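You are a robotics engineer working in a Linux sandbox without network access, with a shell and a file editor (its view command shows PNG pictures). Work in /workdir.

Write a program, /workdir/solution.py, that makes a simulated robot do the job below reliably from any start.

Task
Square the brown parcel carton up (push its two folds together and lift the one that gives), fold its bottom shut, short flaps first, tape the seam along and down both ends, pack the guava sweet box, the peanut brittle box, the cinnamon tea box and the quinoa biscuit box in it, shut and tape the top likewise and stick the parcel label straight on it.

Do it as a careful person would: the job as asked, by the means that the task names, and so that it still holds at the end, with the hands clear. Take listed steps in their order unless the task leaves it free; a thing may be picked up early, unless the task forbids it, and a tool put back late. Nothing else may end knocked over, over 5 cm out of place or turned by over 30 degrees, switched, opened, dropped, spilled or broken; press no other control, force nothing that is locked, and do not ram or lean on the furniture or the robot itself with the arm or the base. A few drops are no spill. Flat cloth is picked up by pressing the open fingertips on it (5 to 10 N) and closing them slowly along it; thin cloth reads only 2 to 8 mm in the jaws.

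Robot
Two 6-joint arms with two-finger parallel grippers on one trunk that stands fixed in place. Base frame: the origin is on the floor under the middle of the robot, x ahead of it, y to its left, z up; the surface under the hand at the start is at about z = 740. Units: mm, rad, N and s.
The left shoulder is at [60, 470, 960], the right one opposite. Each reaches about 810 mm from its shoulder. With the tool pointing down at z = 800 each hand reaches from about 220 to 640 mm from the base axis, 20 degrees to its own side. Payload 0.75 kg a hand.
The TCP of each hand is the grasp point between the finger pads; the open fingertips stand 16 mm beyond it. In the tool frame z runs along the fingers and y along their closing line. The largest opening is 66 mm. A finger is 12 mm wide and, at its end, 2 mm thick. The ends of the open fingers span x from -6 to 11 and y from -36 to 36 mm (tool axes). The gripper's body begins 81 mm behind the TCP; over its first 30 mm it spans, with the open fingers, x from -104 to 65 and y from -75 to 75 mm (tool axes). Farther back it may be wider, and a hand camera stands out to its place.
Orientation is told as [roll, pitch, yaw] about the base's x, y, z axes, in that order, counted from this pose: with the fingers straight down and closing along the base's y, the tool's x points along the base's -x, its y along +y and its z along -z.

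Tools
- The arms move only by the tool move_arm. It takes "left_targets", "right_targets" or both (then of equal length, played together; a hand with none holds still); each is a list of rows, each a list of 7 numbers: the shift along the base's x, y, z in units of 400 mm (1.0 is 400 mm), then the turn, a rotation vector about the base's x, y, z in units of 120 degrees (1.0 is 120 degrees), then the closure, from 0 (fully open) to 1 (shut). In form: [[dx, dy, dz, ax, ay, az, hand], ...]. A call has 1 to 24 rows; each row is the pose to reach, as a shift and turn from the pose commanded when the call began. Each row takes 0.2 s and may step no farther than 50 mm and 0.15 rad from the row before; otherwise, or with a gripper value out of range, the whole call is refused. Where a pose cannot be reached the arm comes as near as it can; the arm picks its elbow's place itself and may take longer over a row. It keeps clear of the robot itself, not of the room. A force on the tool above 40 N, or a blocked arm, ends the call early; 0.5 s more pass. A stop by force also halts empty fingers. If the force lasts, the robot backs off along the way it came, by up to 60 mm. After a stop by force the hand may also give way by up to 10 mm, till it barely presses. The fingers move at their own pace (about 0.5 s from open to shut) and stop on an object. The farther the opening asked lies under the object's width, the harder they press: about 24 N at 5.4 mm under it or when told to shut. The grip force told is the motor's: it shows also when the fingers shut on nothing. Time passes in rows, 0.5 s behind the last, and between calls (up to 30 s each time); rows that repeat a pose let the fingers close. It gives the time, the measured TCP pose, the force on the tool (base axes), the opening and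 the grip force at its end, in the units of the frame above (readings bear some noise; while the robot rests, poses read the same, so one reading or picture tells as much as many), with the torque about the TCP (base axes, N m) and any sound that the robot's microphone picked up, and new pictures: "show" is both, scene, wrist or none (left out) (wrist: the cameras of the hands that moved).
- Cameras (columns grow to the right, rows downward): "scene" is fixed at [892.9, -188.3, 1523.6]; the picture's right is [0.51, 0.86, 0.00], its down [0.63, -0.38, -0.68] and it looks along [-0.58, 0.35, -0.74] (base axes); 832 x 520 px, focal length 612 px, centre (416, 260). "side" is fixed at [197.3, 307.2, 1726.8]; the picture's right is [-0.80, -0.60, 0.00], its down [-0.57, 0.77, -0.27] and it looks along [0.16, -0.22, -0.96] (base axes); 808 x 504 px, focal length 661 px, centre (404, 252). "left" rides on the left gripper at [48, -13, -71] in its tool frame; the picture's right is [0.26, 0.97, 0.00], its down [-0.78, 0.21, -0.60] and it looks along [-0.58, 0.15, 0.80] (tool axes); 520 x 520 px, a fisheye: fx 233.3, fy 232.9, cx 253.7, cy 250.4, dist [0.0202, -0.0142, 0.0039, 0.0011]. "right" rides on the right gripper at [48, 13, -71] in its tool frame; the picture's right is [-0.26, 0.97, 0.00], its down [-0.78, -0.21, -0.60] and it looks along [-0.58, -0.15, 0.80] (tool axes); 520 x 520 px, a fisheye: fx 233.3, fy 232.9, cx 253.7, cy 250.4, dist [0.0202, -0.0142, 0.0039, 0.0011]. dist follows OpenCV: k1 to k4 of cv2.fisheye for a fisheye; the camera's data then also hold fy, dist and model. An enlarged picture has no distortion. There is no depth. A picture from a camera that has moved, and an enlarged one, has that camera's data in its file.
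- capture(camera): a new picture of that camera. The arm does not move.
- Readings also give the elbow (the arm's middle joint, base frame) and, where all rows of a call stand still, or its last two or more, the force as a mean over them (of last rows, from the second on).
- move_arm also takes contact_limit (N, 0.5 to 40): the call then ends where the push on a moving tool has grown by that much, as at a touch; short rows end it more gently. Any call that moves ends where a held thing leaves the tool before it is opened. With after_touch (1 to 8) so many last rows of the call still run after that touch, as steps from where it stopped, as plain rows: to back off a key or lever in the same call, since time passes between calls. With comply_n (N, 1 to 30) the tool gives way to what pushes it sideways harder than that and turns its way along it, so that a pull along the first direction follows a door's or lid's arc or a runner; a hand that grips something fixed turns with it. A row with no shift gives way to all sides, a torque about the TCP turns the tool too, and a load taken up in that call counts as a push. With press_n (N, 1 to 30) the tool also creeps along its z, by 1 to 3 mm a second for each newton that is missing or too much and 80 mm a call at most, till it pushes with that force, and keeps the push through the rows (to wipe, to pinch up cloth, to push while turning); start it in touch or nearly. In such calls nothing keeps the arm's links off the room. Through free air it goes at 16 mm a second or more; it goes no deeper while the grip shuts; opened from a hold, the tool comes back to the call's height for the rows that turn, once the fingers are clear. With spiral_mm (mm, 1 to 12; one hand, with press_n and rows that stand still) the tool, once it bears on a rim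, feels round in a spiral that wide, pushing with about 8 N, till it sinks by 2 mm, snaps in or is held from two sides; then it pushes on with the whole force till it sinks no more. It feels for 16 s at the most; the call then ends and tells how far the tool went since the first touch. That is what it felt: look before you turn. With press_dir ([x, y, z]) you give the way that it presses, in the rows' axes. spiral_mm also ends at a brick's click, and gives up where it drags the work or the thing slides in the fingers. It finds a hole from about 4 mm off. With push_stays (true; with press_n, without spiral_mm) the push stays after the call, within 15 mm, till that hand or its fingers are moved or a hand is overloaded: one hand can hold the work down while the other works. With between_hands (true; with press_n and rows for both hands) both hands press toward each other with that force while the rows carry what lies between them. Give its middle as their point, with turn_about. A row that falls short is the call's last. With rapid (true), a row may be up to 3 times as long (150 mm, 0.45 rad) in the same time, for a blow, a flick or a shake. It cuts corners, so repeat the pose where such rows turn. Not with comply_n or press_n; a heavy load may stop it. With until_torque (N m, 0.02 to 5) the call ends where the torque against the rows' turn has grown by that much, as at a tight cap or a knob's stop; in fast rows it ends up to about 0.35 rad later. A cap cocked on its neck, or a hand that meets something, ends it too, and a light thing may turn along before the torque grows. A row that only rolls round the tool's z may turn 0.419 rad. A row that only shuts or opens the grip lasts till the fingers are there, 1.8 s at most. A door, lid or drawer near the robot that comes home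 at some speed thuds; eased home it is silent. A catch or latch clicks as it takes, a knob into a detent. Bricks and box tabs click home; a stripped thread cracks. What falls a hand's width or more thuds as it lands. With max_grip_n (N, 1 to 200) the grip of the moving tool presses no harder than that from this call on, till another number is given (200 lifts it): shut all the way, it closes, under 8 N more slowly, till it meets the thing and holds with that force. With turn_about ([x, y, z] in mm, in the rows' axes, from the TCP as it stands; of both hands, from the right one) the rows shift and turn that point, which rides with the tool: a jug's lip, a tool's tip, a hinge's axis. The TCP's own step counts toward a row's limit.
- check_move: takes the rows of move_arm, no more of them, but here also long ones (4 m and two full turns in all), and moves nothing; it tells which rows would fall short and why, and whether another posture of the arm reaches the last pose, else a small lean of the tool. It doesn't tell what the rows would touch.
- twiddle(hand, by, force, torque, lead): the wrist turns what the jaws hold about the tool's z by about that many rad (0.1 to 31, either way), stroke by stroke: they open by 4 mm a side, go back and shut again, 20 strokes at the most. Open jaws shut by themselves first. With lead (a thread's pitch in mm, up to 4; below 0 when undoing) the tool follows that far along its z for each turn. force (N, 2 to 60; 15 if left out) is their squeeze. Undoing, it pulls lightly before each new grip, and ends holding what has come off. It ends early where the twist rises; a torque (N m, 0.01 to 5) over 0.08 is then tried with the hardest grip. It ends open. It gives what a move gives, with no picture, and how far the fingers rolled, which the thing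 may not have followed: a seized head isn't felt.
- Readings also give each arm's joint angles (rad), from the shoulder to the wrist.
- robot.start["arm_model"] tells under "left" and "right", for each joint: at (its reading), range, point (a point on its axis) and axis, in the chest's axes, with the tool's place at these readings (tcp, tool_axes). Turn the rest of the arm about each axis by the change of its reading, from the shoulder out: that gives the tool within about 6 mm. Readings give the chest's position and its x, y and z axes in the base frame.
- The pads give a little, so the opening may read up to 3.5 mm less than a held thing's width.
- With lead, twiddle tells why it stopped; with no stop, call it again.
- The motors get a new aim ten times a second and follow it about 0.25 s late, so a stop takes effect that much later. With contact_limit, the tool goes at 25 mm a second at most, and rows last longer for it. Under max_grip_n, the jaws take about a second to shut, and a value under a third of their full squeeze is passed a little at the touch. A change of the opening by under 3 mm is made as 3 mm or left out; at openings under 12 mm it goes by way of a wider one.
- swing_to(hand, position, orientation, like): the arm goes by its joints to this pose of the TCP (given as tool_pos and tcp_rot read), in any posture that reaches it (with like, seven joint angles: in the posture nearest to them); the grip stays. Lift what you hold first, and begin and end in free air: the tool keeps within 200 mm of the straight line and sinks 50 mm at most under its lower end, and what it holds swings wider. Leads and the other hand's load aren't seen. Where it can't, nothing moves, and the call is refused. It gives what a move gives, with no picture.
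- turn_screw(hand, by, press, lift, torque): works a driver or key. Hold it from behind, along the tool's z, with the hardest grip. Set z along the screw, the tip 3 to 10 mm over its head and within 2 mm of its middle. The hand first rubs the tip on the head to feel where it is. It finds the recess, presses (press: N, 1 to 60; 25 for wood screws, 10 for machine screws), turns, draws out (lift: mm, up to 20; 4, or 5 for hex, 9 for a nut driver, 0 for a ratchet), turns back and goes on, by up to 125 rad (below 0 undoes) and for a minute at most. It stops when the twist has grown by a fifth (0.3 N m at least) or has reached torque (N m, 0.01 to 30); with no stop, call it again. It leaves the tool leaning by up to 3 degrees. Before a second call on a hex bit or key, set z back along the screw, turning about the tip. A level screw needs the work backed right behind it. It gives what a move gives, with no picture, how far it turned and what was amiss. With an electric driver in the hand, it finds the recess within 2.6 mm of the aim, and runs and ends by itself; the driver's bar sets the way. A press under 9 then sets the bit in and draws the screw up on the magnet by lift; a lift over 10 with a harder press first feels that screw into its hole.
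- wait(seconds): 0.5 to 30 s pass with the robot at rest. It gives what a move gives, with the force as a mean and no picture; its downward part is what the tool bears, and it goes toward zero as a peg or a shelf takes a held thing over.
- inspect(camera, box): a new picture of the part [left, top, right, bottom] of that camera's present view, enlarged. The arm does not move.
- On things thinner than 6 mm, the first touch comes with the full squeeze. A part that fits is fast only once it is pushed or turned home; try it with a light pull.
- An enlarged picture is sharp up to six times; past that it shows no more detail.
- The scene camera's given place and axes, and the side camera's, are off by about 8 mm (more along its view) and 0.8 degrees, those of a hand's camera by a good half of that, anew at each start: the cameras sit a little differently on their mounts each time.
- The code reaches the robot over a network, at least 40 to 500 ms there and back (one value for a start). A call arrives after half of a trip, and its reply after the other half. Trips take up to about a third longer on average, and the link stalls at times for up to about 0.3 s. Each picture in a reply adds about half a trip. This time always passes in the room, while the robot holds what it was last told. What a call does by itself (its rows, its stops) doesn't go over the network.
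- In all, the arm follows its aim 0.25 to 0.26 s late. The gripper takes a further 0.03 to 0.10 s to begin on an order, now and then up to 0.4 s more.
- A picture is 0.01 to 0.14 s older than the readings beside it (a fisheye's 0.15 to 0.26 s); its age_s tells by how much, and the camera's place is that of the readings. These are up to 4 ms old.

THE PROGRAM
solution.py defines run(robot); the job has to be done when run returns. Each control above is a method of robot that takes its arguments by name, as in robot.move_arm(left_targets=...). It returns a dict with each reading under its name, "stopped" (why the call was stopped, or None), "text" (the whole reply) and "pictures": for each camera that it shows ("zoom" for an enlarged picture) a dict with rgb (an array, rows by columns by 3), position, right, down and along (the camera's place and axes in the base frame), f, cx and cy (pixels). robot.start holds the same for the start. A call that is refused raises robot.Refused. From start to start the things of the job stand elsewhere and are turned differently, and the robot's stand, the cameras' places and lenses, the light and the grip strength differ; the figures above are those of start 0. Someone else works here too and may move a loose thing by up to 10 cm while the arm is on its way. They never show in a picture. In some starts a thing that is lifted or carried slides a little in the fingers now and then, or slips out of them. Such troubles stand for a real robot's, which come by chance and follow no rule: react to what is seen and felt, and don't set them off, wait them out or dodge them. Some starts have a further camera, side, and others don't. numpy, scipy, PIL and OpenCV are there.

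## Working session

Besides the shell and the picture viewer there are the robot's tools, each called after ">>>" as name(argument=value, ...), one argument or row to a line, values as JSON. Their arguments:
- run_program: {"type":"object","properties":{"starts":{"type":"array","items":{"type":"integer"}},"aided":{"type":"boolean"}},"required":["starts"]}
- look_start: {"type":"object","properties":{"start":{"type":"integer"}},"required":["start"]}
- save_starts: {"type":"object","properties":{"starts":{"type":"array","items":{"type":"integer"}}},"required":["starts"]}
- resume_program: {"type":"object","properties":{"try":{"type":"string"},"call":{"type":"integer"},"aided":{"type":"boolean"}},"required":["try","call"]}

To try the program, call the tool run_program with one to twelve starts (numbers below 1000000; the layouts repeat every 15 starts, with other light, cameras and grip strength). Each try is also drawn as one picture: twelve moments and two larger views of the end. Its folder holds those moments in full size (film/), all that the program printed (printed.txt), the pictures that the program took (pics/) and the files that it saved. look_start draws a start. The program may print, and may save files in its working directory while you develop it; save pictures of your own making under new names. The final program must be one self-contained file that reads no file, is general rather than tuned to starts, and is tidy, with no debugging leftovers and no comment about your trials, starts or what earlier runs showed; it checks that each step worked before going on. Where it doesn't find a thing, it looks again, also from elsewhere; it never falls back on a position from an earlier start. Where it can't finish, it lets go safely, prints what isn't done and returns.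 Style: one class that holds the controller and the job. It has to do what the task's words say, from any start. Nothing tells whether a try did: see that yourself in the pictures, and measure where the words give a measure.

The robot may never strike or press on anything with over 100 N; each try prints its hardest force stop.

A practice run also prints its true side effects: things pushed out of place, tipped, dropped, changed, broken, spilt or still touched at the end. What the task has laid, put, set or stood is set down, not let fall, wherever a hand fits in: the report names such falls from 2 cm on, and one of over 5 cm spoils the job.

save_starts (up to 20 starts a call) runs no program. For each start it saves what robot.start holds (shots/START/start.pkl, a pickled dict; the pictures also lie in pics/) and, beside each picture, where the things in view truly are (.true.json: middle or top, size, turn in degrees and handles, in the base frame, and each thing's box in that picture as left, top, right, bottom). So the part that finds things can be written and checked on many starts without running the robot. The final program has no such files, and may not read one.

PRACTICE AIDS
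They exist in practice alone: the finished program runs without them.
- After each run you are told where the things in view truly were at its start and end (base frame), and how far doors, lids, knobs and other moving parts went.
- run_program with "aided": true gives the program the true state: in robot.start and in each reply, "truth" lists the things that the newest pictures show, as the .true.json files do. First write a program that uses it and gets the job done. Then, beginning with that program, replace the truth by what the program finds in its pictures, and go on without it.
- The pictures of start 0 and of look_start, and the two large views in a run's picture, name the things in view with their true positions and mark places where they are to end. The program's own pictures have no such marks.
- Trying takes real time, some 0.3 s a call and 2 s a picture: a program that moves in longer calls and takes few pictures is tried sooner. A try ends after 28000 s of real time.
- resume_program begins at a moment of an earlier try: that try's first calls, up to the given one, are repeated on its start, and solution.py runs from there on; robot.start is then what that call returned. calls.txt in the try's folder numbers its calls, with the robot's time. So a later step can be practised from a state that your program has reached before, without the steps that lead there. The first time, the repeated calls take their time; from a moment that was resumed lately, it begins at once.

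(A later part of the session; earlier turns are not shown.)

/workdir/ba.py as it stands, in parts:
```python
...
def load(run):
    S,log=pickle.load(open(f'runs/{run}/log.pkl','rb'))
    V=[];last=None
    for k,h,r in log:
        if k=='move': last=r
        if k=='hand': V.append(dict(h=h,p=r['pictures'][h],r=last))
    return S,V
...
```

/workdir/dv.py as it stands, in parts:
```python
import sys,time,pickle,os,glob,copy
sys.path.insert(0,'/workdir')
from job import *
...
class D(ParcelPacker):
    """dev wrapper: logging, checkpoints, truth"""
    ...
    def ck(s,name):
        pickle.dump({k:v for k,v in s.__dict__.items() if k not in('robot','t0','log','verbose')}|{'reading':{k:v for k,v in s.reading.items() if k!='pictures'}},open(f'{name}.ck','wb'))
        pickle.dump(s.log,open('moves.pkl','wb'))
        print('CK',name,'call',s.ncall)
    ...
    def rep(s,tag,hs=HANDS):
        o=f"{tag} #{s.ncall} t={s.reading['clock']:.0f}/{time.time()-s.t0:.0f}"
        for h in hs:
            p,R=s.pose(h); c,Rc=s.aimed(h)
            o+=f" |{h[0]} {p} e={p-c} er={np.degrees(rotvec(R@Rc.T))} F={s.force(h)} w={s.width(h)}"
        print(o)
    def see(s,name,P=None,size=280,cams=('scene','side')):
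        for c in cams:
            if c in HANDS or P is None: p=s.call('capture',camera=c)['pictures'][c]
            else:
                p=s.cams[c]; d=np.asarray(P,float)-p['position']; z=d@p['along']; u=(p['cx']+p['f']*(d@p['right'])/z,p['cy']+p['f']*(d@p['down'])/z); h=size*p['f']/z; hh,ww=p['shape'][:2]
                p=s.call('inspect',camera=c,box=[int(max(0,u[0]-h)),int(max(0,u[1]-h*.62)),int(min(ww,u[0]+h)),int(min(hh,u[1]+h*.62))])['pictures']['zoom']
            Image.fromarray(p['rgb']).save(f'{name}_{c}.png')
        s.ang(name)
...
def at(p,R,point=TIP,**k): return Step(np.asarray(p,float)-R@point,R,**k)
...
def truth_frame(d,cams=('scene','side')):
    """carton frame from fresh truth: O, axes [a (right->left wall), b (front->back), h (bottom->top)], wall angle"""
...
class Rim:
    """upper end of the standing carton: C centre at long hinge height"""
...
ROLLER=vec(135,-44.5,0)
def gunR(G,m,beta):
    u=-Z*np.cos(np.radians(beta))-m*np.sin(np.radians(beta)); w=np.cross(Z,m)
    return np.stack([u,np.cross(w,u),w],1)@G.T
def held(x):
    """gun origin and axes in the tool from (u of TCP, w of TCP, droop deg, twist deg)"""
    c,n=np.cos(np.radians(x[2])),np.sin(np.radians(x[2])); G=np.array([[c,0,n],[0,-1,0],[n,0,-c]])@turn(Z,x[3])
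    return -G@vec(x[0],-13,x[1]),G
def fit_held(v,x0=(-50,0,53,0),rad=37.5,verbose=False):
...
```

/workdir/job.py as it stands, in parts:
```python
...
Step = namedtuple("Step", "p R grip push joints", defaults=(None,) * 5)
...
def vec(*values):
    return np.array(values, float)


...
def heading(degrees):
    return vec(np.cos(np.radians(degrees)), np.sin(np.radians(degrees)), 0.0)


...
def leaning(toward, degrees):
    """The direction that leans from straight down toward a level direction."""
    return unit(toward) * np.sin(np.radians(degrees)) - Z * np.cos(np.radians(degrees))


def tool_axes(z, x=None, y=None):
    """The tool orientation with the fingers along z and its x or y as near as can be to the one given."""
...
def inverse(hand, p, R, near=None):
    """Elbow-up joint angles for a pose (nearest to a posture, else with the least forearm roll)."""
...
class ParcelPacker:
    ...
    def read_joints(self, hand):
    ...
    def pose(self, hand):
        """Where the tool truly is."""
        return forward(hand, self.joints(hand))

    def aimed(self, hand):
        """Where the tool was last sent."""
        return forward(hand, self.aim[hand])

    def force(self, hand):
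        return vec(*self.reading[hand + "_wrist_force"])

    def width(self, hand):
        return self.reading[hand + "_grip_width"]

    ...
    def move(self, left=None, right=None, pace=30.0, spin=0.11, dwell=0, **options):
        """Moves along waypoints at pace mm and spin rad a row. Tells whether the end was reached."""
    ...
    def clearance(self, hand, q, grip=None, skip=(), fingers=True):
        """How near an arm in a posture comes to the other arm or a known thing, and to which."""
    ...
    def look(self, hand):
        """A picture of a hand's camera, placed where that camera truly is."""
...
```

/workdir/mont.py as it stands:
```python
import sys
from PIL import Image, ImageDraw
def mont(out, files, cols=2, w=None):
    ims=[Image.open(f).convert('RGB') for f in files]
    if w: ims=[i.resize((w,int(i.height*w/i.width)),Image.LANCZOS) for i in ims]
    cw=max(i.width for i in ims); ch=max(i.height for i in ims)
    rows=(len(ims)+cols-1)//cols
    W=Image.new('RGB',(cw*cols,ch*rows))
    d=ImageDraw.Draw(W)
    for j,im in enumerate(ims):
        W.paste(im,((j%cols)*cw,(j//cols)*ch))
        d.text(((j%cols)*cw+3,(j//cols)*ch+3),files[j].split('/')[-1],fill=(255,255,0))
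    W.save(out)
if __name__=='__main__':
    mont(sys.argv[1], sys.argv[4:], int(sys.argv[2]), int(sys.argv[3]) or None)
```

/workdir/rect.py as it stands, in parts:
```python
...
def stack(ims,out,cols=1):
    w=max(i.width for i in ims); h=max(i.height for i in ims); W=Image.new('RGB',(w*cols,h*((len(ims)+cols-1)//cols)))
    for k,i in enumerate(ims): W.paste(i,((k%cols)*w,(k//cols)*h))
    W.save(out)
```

```bash
cd /workdir; cat > solution.py <<'EOF'
import sys; sys.path.insert(0,'/workdir')
from dv import *
def run(robot):
    d=D(robot,ck='035_start11/off'); O,F,th=truth_frame(d); r=Rim(O,F)
    x0=(-57.5,-2,52.5,0); c,G=held(x0); roller=c+G@ROLLER; m=r.a; top=r.C+2*Z; W=3.5*Z; ax=np.stack([r.a,r.b,Z],1)
    def say(k):
        p,R=d.pose('left'); u=R@G[:,0]; print(k,d.ncall,'rigid',(p+R@roller-top)@ax,'beta %.0f'%np.degrees(np.arctan2(-u@m,-u[2])),d.force('left'),d.width('left'))
    d.move(at(top+200*m+60*Z,gunR(G,m,20),roller),pace=15)
    x0=fit_held(d.look('left'),x0); print('held',x0); c,G=held(x0); roller=c+G@ROLLER
    p,R=d.aimed('right'); d.move(right=Step(p+15*Z,push=0*Z),pace=4,dwell=2); d.move(right=Step(p+60*Z),dwell=4); d.see('free',top,200,['scene'])
    H=top-55*r.a-58*r.b; z=leaning(r.a+r.b,45); RR=tool_axes(z,y=r.a-r.b)
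    if RR[2,0]<0: RR=tool_axes(z,y=r.b-r.a)
    print(inverse('right',H,RR))
    d.move(right=at(H+40*Z,RR,grip=.6),pace=15); d.move(right=at(H,RR,push=-10*Z),pace=5,dwell=2); d.rep('hold')
    d.move([at(top+60*Z+60*m,gunR(G,m,10),roller),at(top+60*Z-150*m,gunR(G,m,5),roller),at(top-58*Z-150*m,gunR(G,m,5),roller)],pace=15,dwell=1); say('beside'); d.see('beside',top,260,['scene']); d.ck('beside')
    E=top-113*m-2*Z
    d.move(at(E-14.5*m-56*Z,gunR(G,m,5),roller,push=W+2.5*m),pace=4,dwell=2); say('touch')
    for z in (45,35,25,15,5):
        d.move(at(E-14.5*m-z*Z,gunR(G,m,5),roller),pace=4,dwell=1); say(f'z{z}')
    for g,f in ((60,2.5),(30,2.5),(0,3)):
        n=Z*np.cos(np.radians(g))-m*np.sin(np.radians(g)); d.move(at(E+14.5*n,gunR(G,m,5),roller,push=W-f*n),pace=3,dwell=1); say(f'g{g}')
    for a in (-95,-80,-60,-40):
        d.move(at(top+a*m+12*Z,gunR(G,m,10),roller,push=W-4*Z),pace=5,dwell=1); say(f'a{a}')
    d.ck('a40')
    for a in (0,30,60,90):
        d.move(at(top+a*m+12*Z,gunR(G,m,10),roller,push=W-4*Z),pace=5,dwell=1); say(f'a{a}')
    d.move(at(top+150*m+110*Z,gunR(G,m,10),roller,push=W),pace=10,dwell=1); say('off')
    d.see('off',top,200,['scene','right']); d.ck('off')
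EOF
```

```text
(no output)
```

>>> resume_program(
  try="035_start11",
  call=226,
  aided=true,
)

```text
start 11: the program crashed; ended at 371 s after 7 calls; force stops 0; side effects: parcel gun is still touched; picture: runs/036_start11/film.png
truly, at the start (base frame, mm): brown parcel carton middle [372.0, 294.0, 742.0], turned -88.0 degrees; guava sweet box middle [328.0, -54.0, 768.0], turned -89.0 degrees; brown parcel carton inside top [328.0, 292.0, 818.0], turned -88.0 degrees; peanut brittle box middle [331.0, -166.0, 766.0], turned -89.0 degrees; cinnamon tea box middle [414.0, -52.0, 769.0], turned -89.0 degrees; quinoa biscuit box middle [417.0, -164.0, 767.0], turned -89.0 degrees; parcel label middle [533.0, -31.0, 815.0], turned -110.0 degrees; brown parcel carton left top flap middle [456.0, 332.0, 748.0], turned to 0.0 degrees (shut 90.0, open 0.0); brown parcel carton left wall middle [371.0, 329.0, 748.0], turned to 2.0 degrees (shut 90.0, open 0.0); brown parcel carton front top flap middle [461.0, 297.0, 742.0], turned to 0.0 degrees (shut 90.0, open 0.0); goods board middle [373.0, -109.0, 744.0], turned -89.0 degrees; brown parcel carton left bottom flap middle [286.0, 326.0, 748.0], turned to 0.0 degrees (shut 90.0, open 0.0); brown parcel carton back bottom flap middle [289.0, 141.0, 751.0], turned to 0.0 degrees (shut 90.0, open 0.0); brown parcel carton front bottom flap middle [283.0, 291.0, 742.0], turned to 0.0 degrees (shut 90.0, open 0.0); brown parcel carton back wall middle [378.0, 144.0, 751.0], turned to 178.0 degrees (shut 90.0, open 0.0); brown parcel carton back top flap middle [466.0, 147.0, 751.0], turned to 0.0 degrees (shut 90.0, open 0.0)
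truly, at the end (base frame, mm): brown parcel carton middle [358.0, 200.0, 866.0], turned -88.0 degrees; guava sweet box middle [328.0, -54.0, 768.0], turned -89.0 degrees; brown parcel carton inside top [435.0, 202.0, 911.0], turned -88.0 degrees; peanut brittle box middle [331.0, -166.0, 766.0], turned -89.0 degrees; cinnamon tea box middle [414.0, -52.0, 769.0], turned -89.0 degrees; quinoa biscuit box middle [417.0, -164.0, 767.0], turned -89.0 degrees; parcel label middle [533.0, -31.0, 815.0], turned -110.0 degrees; brown parcel carton right bottom flap middle [437.0, 129.0, 913.0], turned to 90.0 degrees (shut 90.0, open 0.0); red tape gun middle [429.0, 410.0, 1125.0], turned -93.0 degrees; brown parcel carton right wall middle [438.0, 90.0, 866.0], turned to 89.7 degrees (shut 90.0, open 0.0); brown parcel carton back bottom flap middle [474.0, 203.0, 917.0], turned to 90.3 degrees (shut 90.0, open 0.0); brown parcel carton front bottom flap middle [396.0, 201.0, 917.0], turned to 90.3 degrees (shut 90.0, open 0.0); brown parcel carton back wall middle [512.0, 204.0, 866.0], turned to 90.3 degrees (shut 90.0, open 0.0); brown parcel carton left bottom flap middle [433.0, 276.0, 913.0], turned to 90.0 degrees (shut 90.0, open 0.0); brown parcel carton right top flap middle [438.0, 90.0, 782.0], turned to -0.0 degrees (shut 90.0, open 0.0); brown parcel carton front top flap middle [359.0, 200.0, 778.0], turned to 1.2 degrees (shut 90.0, open 0.0)
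truly, parts that move: brown parcel carton left top flap turns from 90 (shut) to 0 (open) degrees: 0 at the start, 0 to 0 on the way, 0 at the end; brown parcel carton left wall turns from 90 (shut) to 0 (open) degrees: 2 at the start, 2 to 89.7 on the way, 89.7 at the end; brown parcel carton front top flap turns from 90 (shut) to 0 (open) degrees: 0 at the start, 0 to 1.2 on the way, 1.2 at the end; brown parcel carton left bottom flap turns from 90 (shut) to 0 (open) degrees: 0 at the start, 0 to 90 on the way, 90 at the end; brown parcel carton back bottom flap turns from 90 (shut) to 0 (open) degrees: 0 at the start, 0 to 90.3 on the way, 90.3 at the end; brown parcel carton front bottom flap turns from 90 (shut) to 0 (open) degrees: 0 at the start, 0 to 90.3 on the way, 90.3 at the end; brown parcel carton back wall turns from 90 (shut) to 0 (open) degrees: 178 at the start, 90.3 to 178 on the way, 90.3 at the end; brown parcel carton back top flap turns from 90 (shut) to 0 (open) degrees: 0 at the start, 0 to 1.5 on the way, 0.6 at the end
   frame [435.  202.  866.3] a 91.6 h [   0.    -0.1 -100. ] wall 89.7 n 9 res 1.2
held [-58.   -2.3  52.8  -3.6]
free: wall 90/90 bottom L90,R90,F90,B90 top L0,R-0,F1,B1 c [358.0, 200.0, 866.0] -88.0 90 in [435.0, 202.0, 911.0] -88.0
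[ 1.2  0.8  0.9 -0.4  0.7 -2.6]
Traceback (most recent call last):
  File "solution.py", line 14, in run
    d.move(right=at(H+40*Z,RR,grip=.6),pace=15); d.move(right=at(H,RR,push=-10*Z),pace=5,dwell=2); d.rep('hold')
    ~~~~~~^^^^^^^^^^^^^^^^^^^^^^^^^^^^^^^^^^^^^
  File "/workdir/job.py", line 311, in move
    rows = self.plan(paths, pace, spin)
  File "/workdir/job.py", line 290, in plan
    raise Trouble(f"the {h} hand cannot reach {np.round(step.p if step.p is not None else 0)}")
job.Trouble: the right hand cannot reach [369. 136. 968.]
```

```bash
cd /workdir; python3 - <<'EOF'
from dv import *
st=pickle.load(open('runs/035_start11/off.ck','rb')); print(st['aim'])
a=heading(91.6); b=np.cross(a,Z); top=vec(435,202,918.8)
for H in (top-55*a-58*b,top-70*a-58*b):
 for way in (a+b,a+.6*b,a+.4*b):
  for lean in (40,45,55):
    z=leaning(way,lean); y=np.cross(Z,way)
    print(H,np.round(way,1),lean,[np.round(inverse('right',*at(H+h*Z,tool_axes(z,y=s*y))[:2]),2) if inverse('right',*at(H+h*Z,tool_axes(z,y=s*y))[:2]) is not None else None for s in(1,-1) for h in (0,)])
EOF
```

```text
{'left': array([-0.2, -0.3,  2.2,  0.7,  0.7, -0.4]), 'right': array([0.8, 0.9, 0.8, 0.7, 0.9, 2.1])}
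[378.6 145.4 918.8] [1. 1. 0.] 40 [array([ 1.2,  0.8,  0.8, -0.3,  0.8,  0.5]), array([ 1.2,  0.8,  0.9, -0.3,  0.8, -2.6])]
[378.6 145.4 918.8] [1. 1. 0.] 45 [array([ 1.2,  0.8,  1. , -0.4,  0.7,  0.6]), array([ 1.2,  0.8,  1. , -0.4,  0.7, -2.5])]
[378.6 145.4 918.8] [1. 1. 0.] 55 [array([ 1.2,  0.7,  1.2, -0.8,  0.4,  1. ]), array([ 1.2,  0.7,  1.2, -0.8,  0.4, -2.1])]
[378.6 145.4 918.8] [0.6 1.  0. ] 40 [array([ 1.1,  0.8,  0.9, -0. ,  0.8,  0.1]), array([ 1.1,  0.8,  0.9, -0. ,  0.7, -3.1])]
[378.6 145.4 918.8] [0.6 1.  0. ] 45 [array([ 1.1,  0.8,  1. , -0.1,  0.6,  0.1]), array([ 1.1,  0.7,  1.1, -0.1,  0.6, -3.1])]
[378.6 145.4 918.8] [0.6 1.  0. ] 55 [array([ 1.1,  0.7,  1.2, -0.2,  0.2,  0.2]), array([ 1.1,  0.7,  1.3, -0.2,  0.2, -3. ])]
[378.6 145.4 918.8] [0.4 1.  0. ] 40 [array([ 1.1,  0.8,  0.9,  0.1,  0.8, -0.2]), array([1.1, 0.8, 0.9, 0.1, 0.7, 2.9])]
[378.6 145.4 918.8] [0.4 1.  0. ] 45 [array([ 1.1,  0.8,  1. ,  0.2,  0.6, -0.3]), array([1.1, 0.8, 1.1, 0.2, 0.6, 2.9])]
[378.6 145.4 918.8] [0.4 1.  0. ] 55 [array([ 1.1,  0.7,  1.2,  0.5,  0.3, -0.6]), array([1.1, 0.7, 1.3, 0.5, 0.3, 2.5])]
[379.  130.4 918.8] [1. 1. 0.] 40 [array([ 1.1,  0.8,  0.9, -0.3,  0.8,  0.5]), array([ 1.1,  0.8,  1. , -0.3,  0.8, -2.6])]
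[379.  130.4 918.8] [1. 1. 0.] 45 [array([ 1.2,  0.7,  1.1, -0.4,  0.6,  0.6]), array([ 1.2,  0.7,  1.1, -0.4,  0.6, -2.5])]
[379.  130.4 918.8] [1. 1. 0.] 55 [array([ 1.2,  0.7,  1.3, -0.9,  0.4,  1. ]), array([ 1.2,  0.7,  1.3, -0.9,  0.4, -2.1])]
[379.  130.4 918.8] [0.6 1.  0. ] 40 [array([ 1.1,  0.8,  1. , -0. ,  0.7,  0.1]), array([ 1.1,  0.7,  1. , -0. ,  0.7, -3.1])]
[379.  130.4 918.8] [0.6 1.  0. ] 45 [array([ 1.1,  0.7,  1.1, -0. ,  0.5,  0.1]), array([ 1.1,  0.7,  1.2, -0.1,  0.5, -3.1])]
[379.  130.4 918.8] [0.6 1.  0. ] 55 [array([ 1.1,  0.7,  1.3, -0.1,  0.2,  0.1]), array([ 1.1,  0.7,  1.4, -0.1,  0.2, -3. ])]
[379.  130.4 918.8] [0.4 1.  0. ] 40 [array([ 1.1,  0.8,  1. ,  0.2,  0.7, -0.3]), array([1.1, 0.7, 1. , 0.2, 0.7, 2.9])]
[379.  130.4 918.8] [0.4 1.  0. ] 45 [array([ 1. ,  0.7,  1.1,  0.2,  0.6, -0.3]), array([1. , 0.7, 1.1, 0.2, 0.5, 2.8])]
[379.  130.4 918.8] [0.4 1.  0. ] 55 [array([ 1. ,  0.7,  1.3,  0.6,  0.3, -0.7]), array([1. , 0.7, 1.3, 0.7, 0.2, 2.4])]
```

```bash
cd /workdir; python3 - <<'EOF'
s=open('solution.py').read()
s=s.replace("d.move(right=at(H+40*Z,RR,grip=.6),pace=15);","d.move(right=[Step(p+110*Z-40*m),at(H+110*Z-30*m,RR,grip=.6,joints=True),at(H+30*Z,RR)]);")
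s=s.replace("d.see('free',top,200,['scene'])","")
open('solution.py','w').write(s)
EOF
```

```text
(no output)
```

>>> resume_program(
  try="035_start11",
  call=226,
  aided=true,
)

```text
start 11: the program crashed; ended at 387 s after 10 calls; force stops 0; side effects: parcel front bottom is still touched; parcel gun is still touched; picture: runs/037_start11/film.png
truly, at the start (base frame, mm): brown parcel carton middle [372.0, 294.0, 742.0], turned -88.0 degrees; guava sweet box middle [328.0, -54.0, 768.0], turned -89.0 degrees; brown parcel carton inside top [328.0, 292.0, 818.0], turned -88.0 degrees; peanut brittle box middle [331.0, -166.0, 766.0], turned -89.0 degrees; cinnamon tea box middle [414.0, -52.0, 769.0], turned -89.0 degrees; quinoa biscuit box middle [417.0, -164.0, 767.0], turned -89.0 degrees; parcel label middle [533.0, -31.0, 815.0], turned -110.0 degrees; brown parcel carton left top flap middle [456.0, 332.0, 748.0], turned to 0.0 degrees (shut 90.0, open 0.0); brown parcel carton left wall middle [371.0, 329.0, 748.0], turned to 2.0 degrees (shut 90.0, open 0.0); brown parcel carton front top flap middle [461.0, 297.0, 742.0], turned to 0.0 degrees (shut 90.0, open 0.0); goods board middle [373.0, -109.0, 744.0], turned -89.0 degrees; brown parcel carton left bottom flap middle [286.0, 326.0, 748.0], turned to 0.0 degrees (shut 90.0, open 0.0); brown parcel carton back bottom flap middle [289.0, 141.0, 751.0], turned to 0.0 degrees (shut 90.0, open 0.0); brown parcel carton front bottom flap middle [283.0, 291.0, 742.0], turned to 0.0 degrees (shut 90.0, open 0.0); brown parcel carton back wall middle [378.0, 144.0, 751.0], turned to 178.0 degrees (shut 90.0, open 0.0); brown parcel carton back top flap middle [466.0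, 147.0, 751.0], turned to 0.0 degrees (shut 90.0, open 0.0)
truly, at the end (base frame, mm): brown parcel carton middle [363.0, 201.0, 866.0], turned -88.0 degrees; guava sweet box middle [328.0, -54.0, 768.0], turned -89.0 degrees; brown parcel carton inside top [440.0, 203.0, 911.0], turned -88.0 degrees; peanut brittle box middle [331.0, -166.0, 766.0], turned -89.0 degrees; cinnamon tea box middle [414.0, -52.0, 769.0], turned -89.0 degrees; quinoa biscuit box middle [417.0, -164.0, 767.0], turned -89.0 degrees; parcel label middle [533.0, -31.0, 815.0], turned -110.0 degrees; brown parcel carton right bottom flap middle [442.0, 129.0, 913.0], turned to 90.0 degrees (shut 90.0, open 0.0); brown parcel carton front bottom flap middle [401.0, 202.0, 917.0], turned to 90.3 degrees (shut 90.0, open 0.0); red tape gun middle [429.0, 409.0, 1126.0], turned -92.0 degrees; brown parcel carton right wall middle [443.0, 91.0, 866.0], turned to 89.7 degrees (shut 90.0, open 0.0); brown parcel carton back bottom flap middle [479.0, 204.0, 917.0], turned to 90.3 degrees (shut 90.0, open 0.0); brown parcel carton left bottom flap middle [438.0, 277.0, 913.0], turned to 90.0 degrees (shut 90.0, open 0.0); brown parcel carton right top flap middle [443.0, 91.0, 781.0], turned to -0.0 degrees (shut 90.0, open 0.0); brown parcel carton back wall middle [517.0, 205.0, 866.0], turned to 90.3 degrees (shut 90.0, open 0.0); brown parcel carton front top flap middle [361.0, 201.0, 778.0], turned to -2.4 degrees (shut 90.0, open 0.0)
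truly, parts that move: brown parcel carton left top flap turns from 90 (shut) to 0 (open) degrees: 0 at the start, 0 to 0 on the way, 0 at the end; brown parcel carton left wall turns from 90 (shut) to 0 (open) degrees: 2 at the start, 2 to 2 on the way, 2 at the end; brown parcel carton front top flap turns from 90 (shut) to 0 (open) degrees: 0 at the start, -2.4 to 1.2 on the way, -2.4 at the end; brown parcel carton left bottom flap turns from 90 (shut) to 0 (open) degrees: 0 at the start, 0 to 90 on the way, 90 at the end; brown parcel carton back bottom flap turns from 90 (shut) to 0 (open) degrees: 0 at the start, 0 to 90.3 on the way, 90.3 at the end; brown parcel carton front bottom flap turns from 90 (shut) to 0 (open) degrees: 0 at the start, 0 to 90.3 on the way, 90.3 at the end; brown parcel carton back wall turns from 90 (shut) to 0 (open) degrees: 178 at the start, 90.3 to 178 on the way, 90.3 at the end; brown parcel carton back top flap turns from 90 (shut) to 0 (open) degrees: 0 at the start, 0 to 0 on the way, 0 at the end
   frame [434.9 202.  866.2] a 91.6 h [  -0.1   -0.1 -100. ] wall 89.7 n 9 res 1.1
held [-56.5  -3.5  53.1  -3.3]
[ 1.2  0.8  0.9 -0.4  0.7 -2.6]
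hold #236 t=387/31 |l [ 430.6  438.9 1170.3] e=[ 0.4  0.8 -0.1] er=[ 0.6 -0.  -0.7] F=[-1.3 -0.1 -4.7] w=22.4 |r [374.3 133.1 931.5] e=[ 5.  -2.4  3.6] er=[ 0.1 -0.2 -0.3] F=[ 0.  -1.6 19.9] w=26.3
Traceback (most recent call last):
  File "solution.py", line 15, in run
    d.move([at(top+60*Z+60*m,gunR(G,m,10),roller),at(top+60*Z-150*m,gunR(G,m,5),roller),at(top-58*Z-150*m,gunR(G,m,5),roller)],pace=15,dwell=1); say('beside'); d.see('beside',top,260,['scene']); d.ck('beside')
    ~~~~~~^^^^^^^^^^^^^^^^^^^^^^^^^^^^^^^^^^^^^^^^^^^^^^^^^^^^^^^^^^^^^^^^^^^^^^^^^^^^^^^^^^^^^^^^^^^^^^^^^^^^^^^^^^^^^^^^^^^^^^^^^^^^^^^^^^^^^
  File "/workdir/job.py", line 311, in move
    rows = self.plan(paths, pace, spin)
  File "/workdir/job.py", line 290, in plan
    raise Trouble(f"the {h} hand cannot reach {np.round(step.p if step.p is not None else 0)}")
job.Trouble: the left hand cannot reach [ 443.   37. 1172.]
```

```bash
cd /workdir; cat >> dv.py <<'EOF'
DRY=bool(os.environ.get('DRY'))
if DRY:
    class FakeRobot:
        Refused=Exception
        def __init__(s,start): s.start=start
    def _play(s,rows,options):
        s.ncall+=1; worst=(999,'','')
        for i in range(len(next(iter(rows.values())))):
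            for h,path in rows.items(): s.aim[h],s.grip[h],s.push[h]=path[i]
            for h in rows: worst=min(worst,(*s.clearance(h,s.aim[h],fingers=False),h))
        if worst[0]<8: print('   near',s.ncall,'%.0f'%worst[0],*worst[1:])
        s.reading=dict(s.reading,clock=s.reading['clock']+.2*(i+1)+1.0); return True
    D.play=_play; D.joints=lambda s,h:s.aim[h] if hasattr(s,'aim') and h in s.aim else s.read_joints(h)
    D.see=lambda s,*a,**k:None; D.ck=lambda s,n:None; D.sync=lambda s,h:None; D.look=lambda s,h:None
    def _call(s,name,**a):
        s.ncall+=1
        if name=='capture': s.T.update(s.T0)
        return {}
    D.call=_call; _init=D.__init__
    def _i(s,robot,ck=None): _init(s,robot,ck); s.T0=dict(s.T)
    D.__init__=_i
    fit_held=lambda v,x0=(-50,0,53,0),**k:vec(*x0)
EOF
cat > dry.py <<'EOF'
import os,sys,re,pickle,runpy
os.environ['DRY']='1'
import dv
src=open('solution.py').read(); m=re.search(r"ck='([^']+)'",src)
start=pickle.load(open(f'runs/{m.group(1)}.ck','rb'))['reading'] if m else pickle.load(open(f'shots/{sys.argv[1]}/start.pkl','rb'))
runpy.run_path('solution.py')['run'](dv.FakeRobot(start))
EOF
python3 - <<'EOF'
s=open('solution.py').read()
s=s.replace("d.move([at(top+60*Z+60*m,gunR(G,m,10),roller),at(top+60*Z-150*m,gunR(G,m,5),roller),at(top-58*Z-150*m,gunR(G,m,5),roller)],pace=15,dwell=1)",
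"top=top+5*X; d.move([at(top+60*Z+60*m,gunR(G,m,20),roller),at(top+25*Z-100*m,gunR(G,m,20),roller),at(top+15*Z-136*m,gunR(G,m,12),roller),at(top-58*Z-136*m,gunR(G,m,3),roller)],pace=12,dwell=1)").replace('gunR(G,m,5)','gunR(G,m,3)')
open('solution.py','w').write(s)
EOF
python3 dry.py
```

```text
   frame [434.8 202.2 866.3] a 91.8 h [  -0.3    0.2 -100. ] wall 89.7 n 12 res 3.0
held [-57.5  -2.   52.5   0. ]
   near 230 -6 carton right
   near 231 -6 carton right
[ 1.2  0.8  0.9 -0.4  0.7 -2.6]
   near 234 -27 carton right
   near 235 -31 carton right
hold #235 t=387/0 |l [ 429.3  438.4 1170.5] e=[0. 0. 0.] er=[0. 0. 0.] F=[-4.9 -1.8 -5.6] w=22.4 |r [369.3 135.6 928. ] e=[0. 0. 0.] er=[0. 0. 0.] F=[-0.5 -0.9 17.4] w=46.2
beside 237 rigid [-136.   -0.  -58.] beta 3 [-4.9 -1.8 -5.6] 22.4
touch 238 rigid [-127.5    0.   -58. ] beta 3 [-4.9 -1.8 -5.6] 22.4
z45 239 rigid [-127.5    0.   -47. ] beta 3 [-4.9 -1.8 -5.6] 22.4
z35 240 rigid [-127.5    0.   -37. ] beta 3 [-4.9 -1.8 -5.6] 22.4
z25 241 rigid [-127.5   -0.   -27. ] beta 3 [-4.9 -1.8 -5.6] 22.4
z15 242 rigid [-127.5   -0.   -17. ] beta 3 [-4.9 -1.8 -5.6] 22.4
z5 243 rigid [-127.5    0.    -7. ] beta 3 [-4.9 -1.8 -5.6] 22.4
g60 244 rigid [-125.6    0.     5.3] beta 3 [-4.9 -1.8 -5.6] 22.4
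g30 245 rigid [-120.3   -0.    10.6] beta 3 [-4.9 -1.8 -5.6] 22.4
g0 246 rigid [-113.    -0.    12.5] beta 3 [-4.9 -1.8 -5.6] 22.4
a-95 247 rigid [-95.   0.  12.] beta 10 [-4.9 -1.8 -5.6] 22.4
a-80 248 rigid [-80.   0.  12.] beta 10 [-4.9 -1.8 -5.6] 22.4
a-60 249 rigid [-60.  -0.  12.] beta 10 [-4.9 -1.8 -5.6] 22.4
a-40 250 rigid [-40.  -0.  12.] beta 10 [-4.9 -1.8 -5.6] 22.4
a0 251 rigid [ 0. -0. 12.] beta 10 [-4.9 -1.8 -5.6] 22.4
a30 252 rigid [30. -0. 12.] beta 10 [-4.9 -1.8 -5.6] 22.4
a60 253 rigid [60.  0. 12.] beta 10 [-4.9 -1.8 -5.6] 22.4
a90 254 rigid [90. -0. 12.] beta 10 [-4.9 -1.8 -5.6] 22.4
off 255 rigid [150.  -0. 110.] beta 10 [-4.9 -1.8 -5.6] 22.4
```

>>> resume_program(
  try="035_start11",
  call=226,
  aided=true,
)

```text
start 11: the program ran to its end; ended at 432 s after 33 calls; force stops 0; side effects: parcel front bottom is still touched; parcel gun is still touched; picture: runs/038_start11/film.png
truly, at the start (base frame, mm): brown parcel carton middle [372.0, 294.0, 742.0], turned -88.0 degrees; guava sweet box middle [328.0, -54.0, 768.0], turned -89.0 degrees; brown parcel carton inside top [328.0, 292.0, 818.0], turned -88.0 degrees; peanut brittle box middle [331.0, -166.0, 766.0], turned -89.0 degrees; cinnamon tea box middle [414.0, -52.0, 769.0], turned -89.0 degrees; quinoa biscuit box middle [417.0, -164.0, 767.0], turned -89.0 degrees; parcel label middle [533.0, -31.0, 815.0], turned -110.0 degrees; brown parcel carton left top flap middle [456.0, 332.0, 748.0], turned to 0.0 degrees (shut 90.0, open 0.0); brown parcel carton left wall middle [371.0, 329.0, 748.0], turned to 2.0 degrees (shut 90.0, open 0.0); brown parcel carton front top flap middle [461.0, 297.0, 742.0], turned to 0.0 degrees (shut 90.0, open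 0.0); goods board middle [373.0, -109.0, 744.0], turned -89.0 degrees; brown parcel carton left bottom flap middle [286.0, 326.0, 748.0], turned to 0.0 degrees (shut 90.0, open 0.0); brown parcel carton back bottom flap middle [289.0, 141.0, 751.0], turned to 0.0 degrees (shut 90.0, open 0.0); brown parcel carton front bottom flap middle [283.0, 291.0, 742.0], turned to 0.0 degrees (shut 90.0, open 0.0); brown parcel carton back wall middle [378.0, 144.0, 751.0], turned to 178.0 degrees (shut 90.0, open 0.0); brown parcel carton back top flap middle [466.0, 147.0, 751.0], turned to 0.0 degrees (shut 90.0, open 0.0)
truly, at the end (base frame, mm): brown parcel carton middle [359.0, 201.0, 866.0], turned -88.0 degrees; guava sweet box middle [328.0, -54.0, 768.0], turned -89.0 degrees; brown parcel carton inside top [436.0, 203.0, 911.0], turned -88.0 degrees; peanut brittle box middle [331.0, -166.0, 766.0], turned -89.0 degrees; cinnamon tea box middle [414.0, -52.0, 769.0], turned -89.0 degrees; quinoa biscuit box middle [417.0, -164.0, 767.0], turned -89.0 degrees; parcel label middle [533.0, -31.0, 815.0], turned -110.0 degrees; brown parcel carton right bottom flap middle [439.0, 129.0, 913.0], turned to 90.0 degrees (shut 90.0, open 0.0); brown parcel carton front bottom flap middle [398.0, 202.0, 917.0], turned to 90.3 degrees (shut 90.0, open 0.0); red tape gun middle [439.0, 325.0, 1173.0], turned -89.0 degrees; brown parcel carton right wall middle [440.0, 91.0, 866.0], turned to 89.7 degrees (shut 90.0, open 0.0); brown parcel carton back bottom flap middle [475.0, 204.0, 917.0], turned to 90.2 degrees (shut 90.0, open 0.0); brown parcel carton left bottom flap middle [434.0, 276.0, 913.0], turned to 90.0 degrees (shut 90.0, open 0.0); brown parcel carton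 front top flap middle [360.0, 201.0, 778.0], turned to 0.2 degrees (shut 90.0, open 0.0); brown parcel carton back wall middle [513.0, 205.0, 866.0], turned to 90.3 degrees (shut 90.0, open 0.0); brown parcel carton right top flap middle [440.0, 91.0, 782.0], turned to -0.0 degrees (shut 90.0, open 0.0)
truly, parts that move: brown parcel carton left top flap turns from 90 (shut) to 0 (open) degrees: 0 at the start, 0 to 0 on the way, 0 at the end; brown parcel carton left wall turns from 90 (shut) to 0 (open) degrees: 2 at the start, 2 to 2 on the way, 2 at the end; brown parcel carton front top flap turns from 90 (shut) to 0 (open) degrees: 0 at the start, -2 to 1.2 on the way, 0.2 at the end; brown parcel carton left bottom flap turns from 90 (shut) to 0 (open) degrees: 0 at the start, 0 to 90 on the way, 90 at the end; brown parcel carton back bottom flap turns from 90 (shut) to 0 (open) degrees: 0 at the start, 0 to 90.3 on the way, 90.2 at the end; brown parcel carton front bottom flap turns from 90 (shut) to 0 (open) degrees: 0 at the start, 0 to 90.3 on the way, 90.3 at the end; brown parcel carton back wall turns from 90 (shut) to 0 (open) degrees: 178 at the start, 90.3 to 178 on the way, 90.3 at the end; brown parcel carton back top flap turns from 90 (shut) to 0 (open) degrees: 0 at the start, 0 to 0 on the way, 0 at the end
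   frame [434.9 202.  866.2] a 91.6 h [  -0.1   -0.1 -100. ] wall 89.7 n 9 res 1.1
held [-56.4  -3.8  53.2  -3.6]
[ 1.2  0.8  0.9 -0.4  0.7 -2.6]
hold #236 t=387/30 |l [ 430.8  439.  1170.7] e=[0.6 0.9 0.3] er=[ 0.6 -0.  -0.7] F=[-1.3 -0.3 -4.7] w=22.4 |r [373.4 133.1 931.6] e=[ 4.  -2.5  3.6] er=[ 0.2 -0.4 -0.4] F=[-1.6 -5.1 18.5] w=26.3
beside 238 rigid [-133.2   -1.   -61.2] beta 2 [-4.2  8.8 -7. ] 22.4
beside: wall 90/90 bottom L90,R90,F90,B90 top L0,R-0,F-0,B1 c [360.0, 201.0, 866.0] -88.0 90 in [437.0, 203.0, 911.0] -88.0
CK beside call 239
touch 240 rigid [-121.7    3.6  -63.9] beta 2 [ 4.5 -9.  -2.7] 22.1
z45 241 rigid [-119.7    4.7  -54.3] beta 2 [-1.4  1.  -8.5] 21.8
z35 242 rigid [-119.8    3.5  -43.6] beta 2 [-3.6  5.4 -8.3] 21.8
z25 243 rigid [-119.5    3.3  -30.8] beta 2 [-5.3  8.7 -7.7] 21.8
z15 244 rigid [-119.3    2.7  -20.9] beta 2 [-5.   7.9 -8.9] 21.8
z5 245 rigid [-119.2    2.8  -10.9] beta 2 [-5.8  8.6 -8.3] 21.8
g60 246 rigid [-118.6    2.4   -0.1] beta 2 [ -5.6   8.4 -10. ] 21.8
g30 247 rigid [-116.2   -2.     0.3] beta 2 [  7.4 -11.8  -0.3] 21.8
g0 248 rigid [-114.9   -3.2    2.5] beta 2 [  7.1 -12.4   1.2] 21.8
  sound 249 heard: rip
a-95 249 rigid [-104.2   -7.6    7.9] beta 11 [ 5.2 -8.5  3.1] 21.8
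a-80 250 rigid [-97.  -11.6   7.7] beta 12 [  5.6 -11.1   2.9] 22.1
  sound 251 heard: rip
a-60 251 rigid [-63.3  -1.5  13.5] beta 11 [ 5.1 -6.1  3.5] 22.1
  sound 252 heard: rip
a-40 252 rigid [-45.3  -1.6  13.2] beta 11 [ 4.2 -5.7  5. ] 22.1
CK a40 call 252
  sound 253 heard: rip
a0 253 rigid [-4.3 -1.7 13.2] beta 11 [ 3.7 -4.6  4.7] 22.1
  sound 254 heard: rip
a30 254 rigid [25.3 -1.  13.2] beta 11 [ 4.  -4.3  4.3] 22.1
  sound 255 heard: rip
a60 255 rigid [56.5 -0.5 13.4] beta 10 [ 5.6 -4.   4.2] 22.1
  sound 256 heard: rip
a90 256 rigid [86.2 -0.  13.4] beta 10 [ 4.  -3.4  4.8] 22.1
  sound 257 heard: snap
off 257 rigid [151.   -1.  107.8] beta 9 [-4.   1.9 -9.6] 21.8
off: wall 90/90 bottom L90,R90,F90,B90 top L0,R-0,F0,B1 c [359.0, 201.0, 866.0] -88.0 90 in [436.0, 203.0, 911.0] -88.0
CK off call 259
```

```bash
cd /workdir; python3 mont.py v/a.png 2 800 runs/038_start11/beside_scene.png runs/038_start11/off_scene.png runs/038_start11/off_right.png
```

```text
(no output)
```

View /workdir/v/a.png

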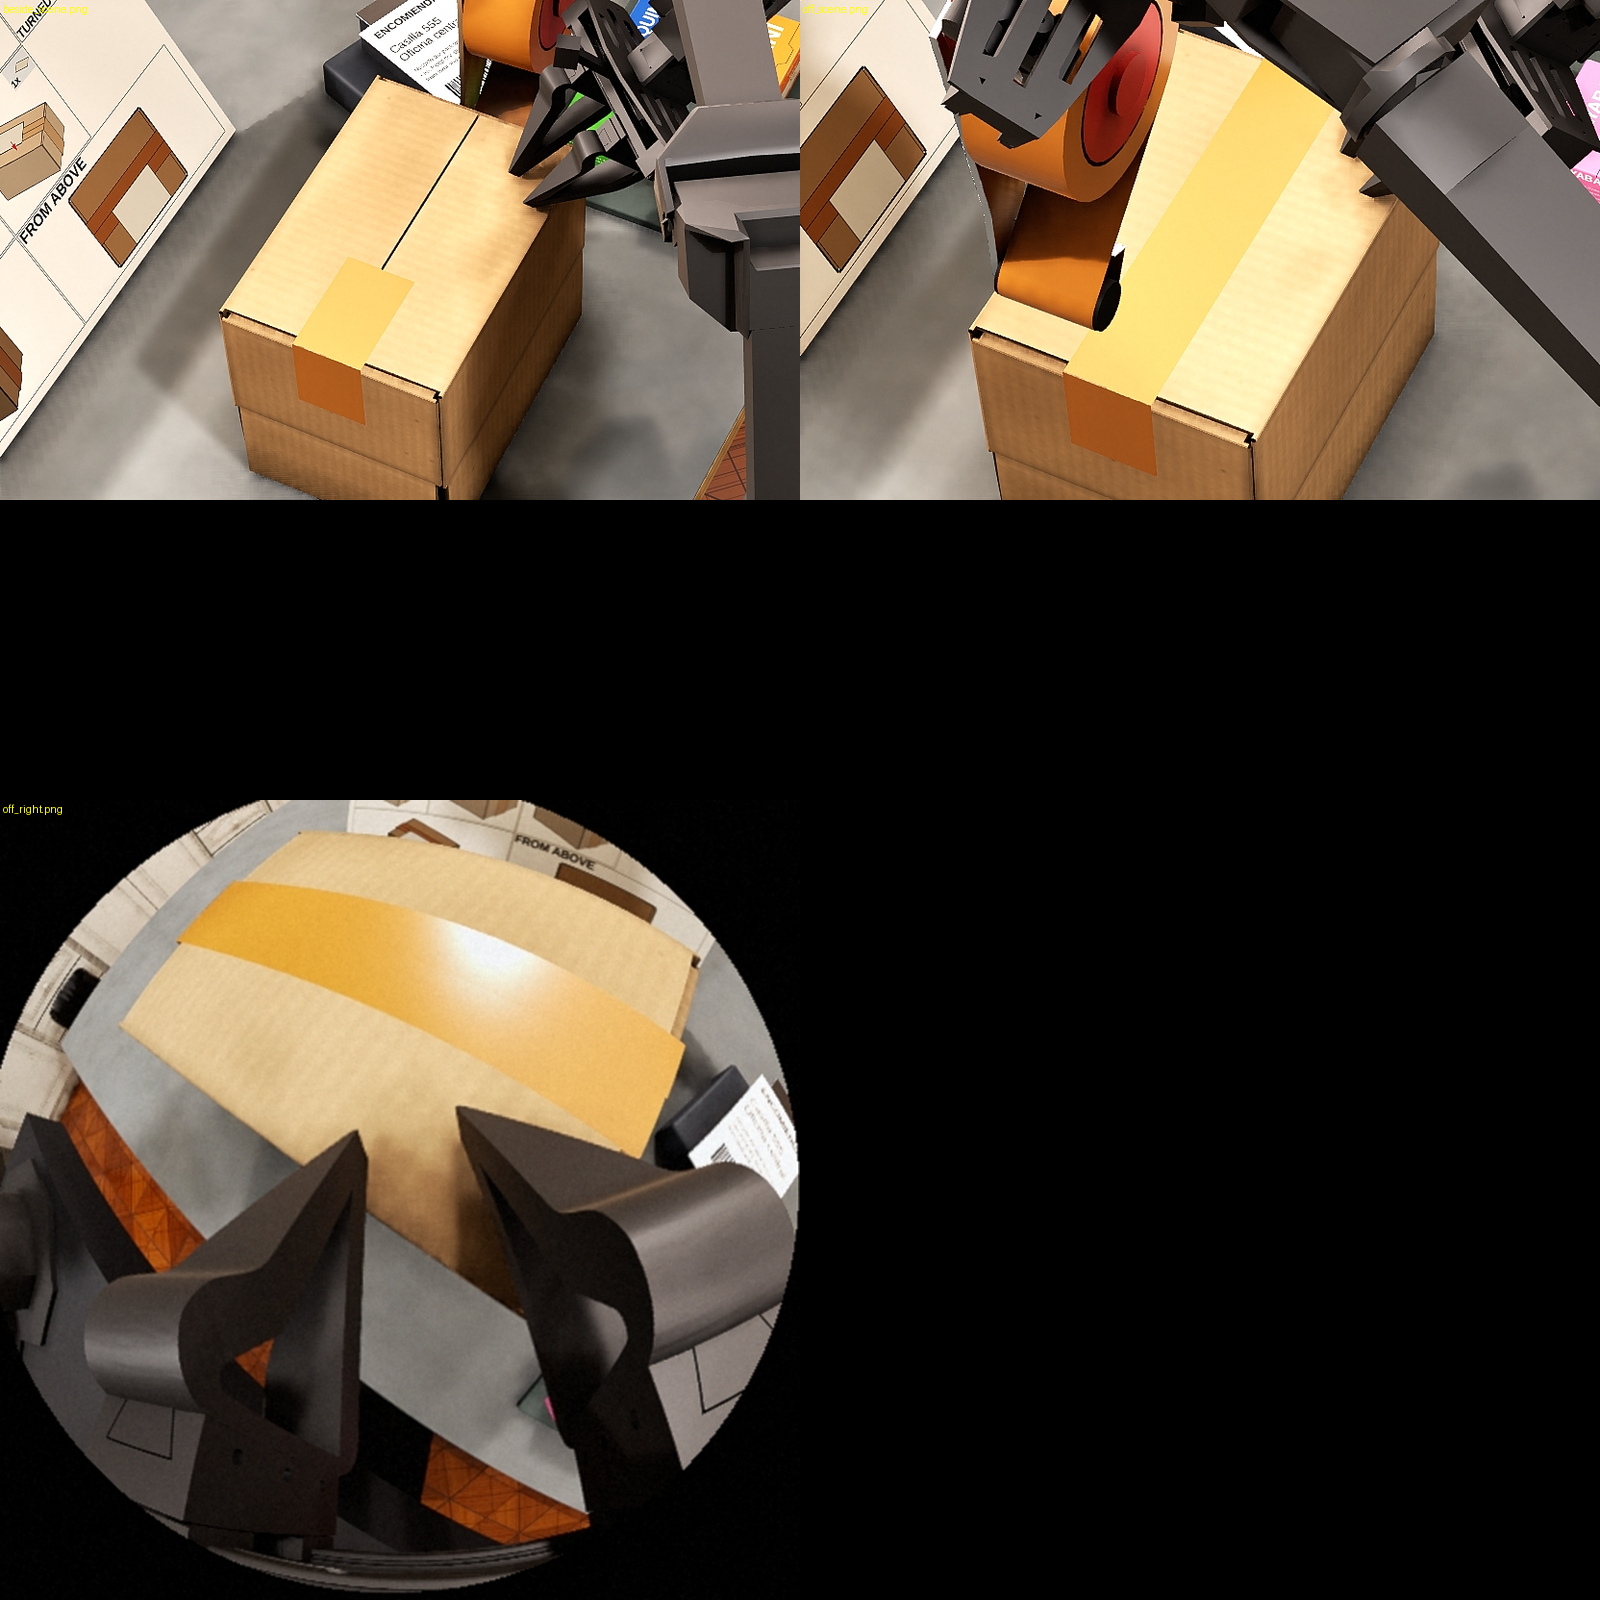

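```bash
cd /workdir
cat > solution.py <<'EOF'
import sys; sys.path.insert(0,'/workdir')
from dv import *
def run(robot):
    d=D(robot,ck='038_start11/off'); O,F,th=truth_frame(d); r=Rim(O,F)
    x0=fit_held(d.look('left'),(-57.5,-2,52.5,0)); print(x0); c,G=held(x0); roller=c+G@ROLLER; m=r.a; top=r.C+2*Z; W=3.5*Z; ax=np.stack([r.a,r.b,Z],1)
    def say(k):
        p,R=d.pose('left'); u=R@G[:,0]; print(k,d.ncall,(p+R@roller-top)@ax,'beta %.0f'%np.degrees(np.arctan2(-u@m,-u[2])))
    for b,f,a0 in ((55,2.5,-70),(67,2.5,-20),(78,2.5,10),(10,1,-60)):
        d.move([at(top+40*Z+a0*m,gunR(G,m,b),roller,push=W),at(top+12*Z+a0*m,gunR(G,m,b),roller,push=W-f*Z)],pace=10,dwell=1)
        d.move(at(top+12*Z+(a0+80)*m,gunR(G,m,b),roller),pace=6,dwell=1); say(f'b{b}')
        d.move(at(top+40*Z+(a0+80)*m,gunR(G,m,b),roller,push=W),pace=10)
    d.move([at(top+40*Z+80*m,gunR(G,m,20),roller,push=W),at(top+12*Z+80*m,gunR(G,m,20),roller,push=W-4*Z)],pace=10,dwell=1); say('rev0')
    d.move(at(top+12*Z,gunR(G,m,20),roller),pace=6,dwell=1); say('rev')
    d.move(at(top+40*Z,gunR(G,m,20),roller,push=W),pace=10)
    d.move([at(top+40*Z-60*m,gunR(G,m,20),roller,push=W),at(top+12*Z-60*m,gunR(G,m,20),roller,push=W-4*Z)],pace=10,dwell=1); say('fast0')
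    d.move(at(top+12*Z+80*m,gunR(G,m,20),roller),pace=20,dwell=1); say('fast')
    d.move(at(top+110*Z+150*m,gunR(G,m,20),roller,push=W),pace=15); say('up')
EOF
python3 dry.py
```

```text
   frame [435.8 203.  866.3] a 92.1 h [  -0.4    0.  -100. ] wall 89.7 n 12 res 3.3
[-57.5  -2.   52.5   0. ]
b55 263 [10. -0. 12.] beta 55
b67 266 [60. -0. 12.] beta 67
b78 269 [90.  0. 12.] beta 78
b10 273 [20. -0. 12.] beta 10
rev0 275 [80. -0. 12.] beta 20
rev 276 [ 0. -0. 12.] beta 20
fast0 278 [-60.   0.  12.] beta 20
fast 279 [80. -0. 12.] beta 20
up 280 [150.   0. 110.] beta 20
```

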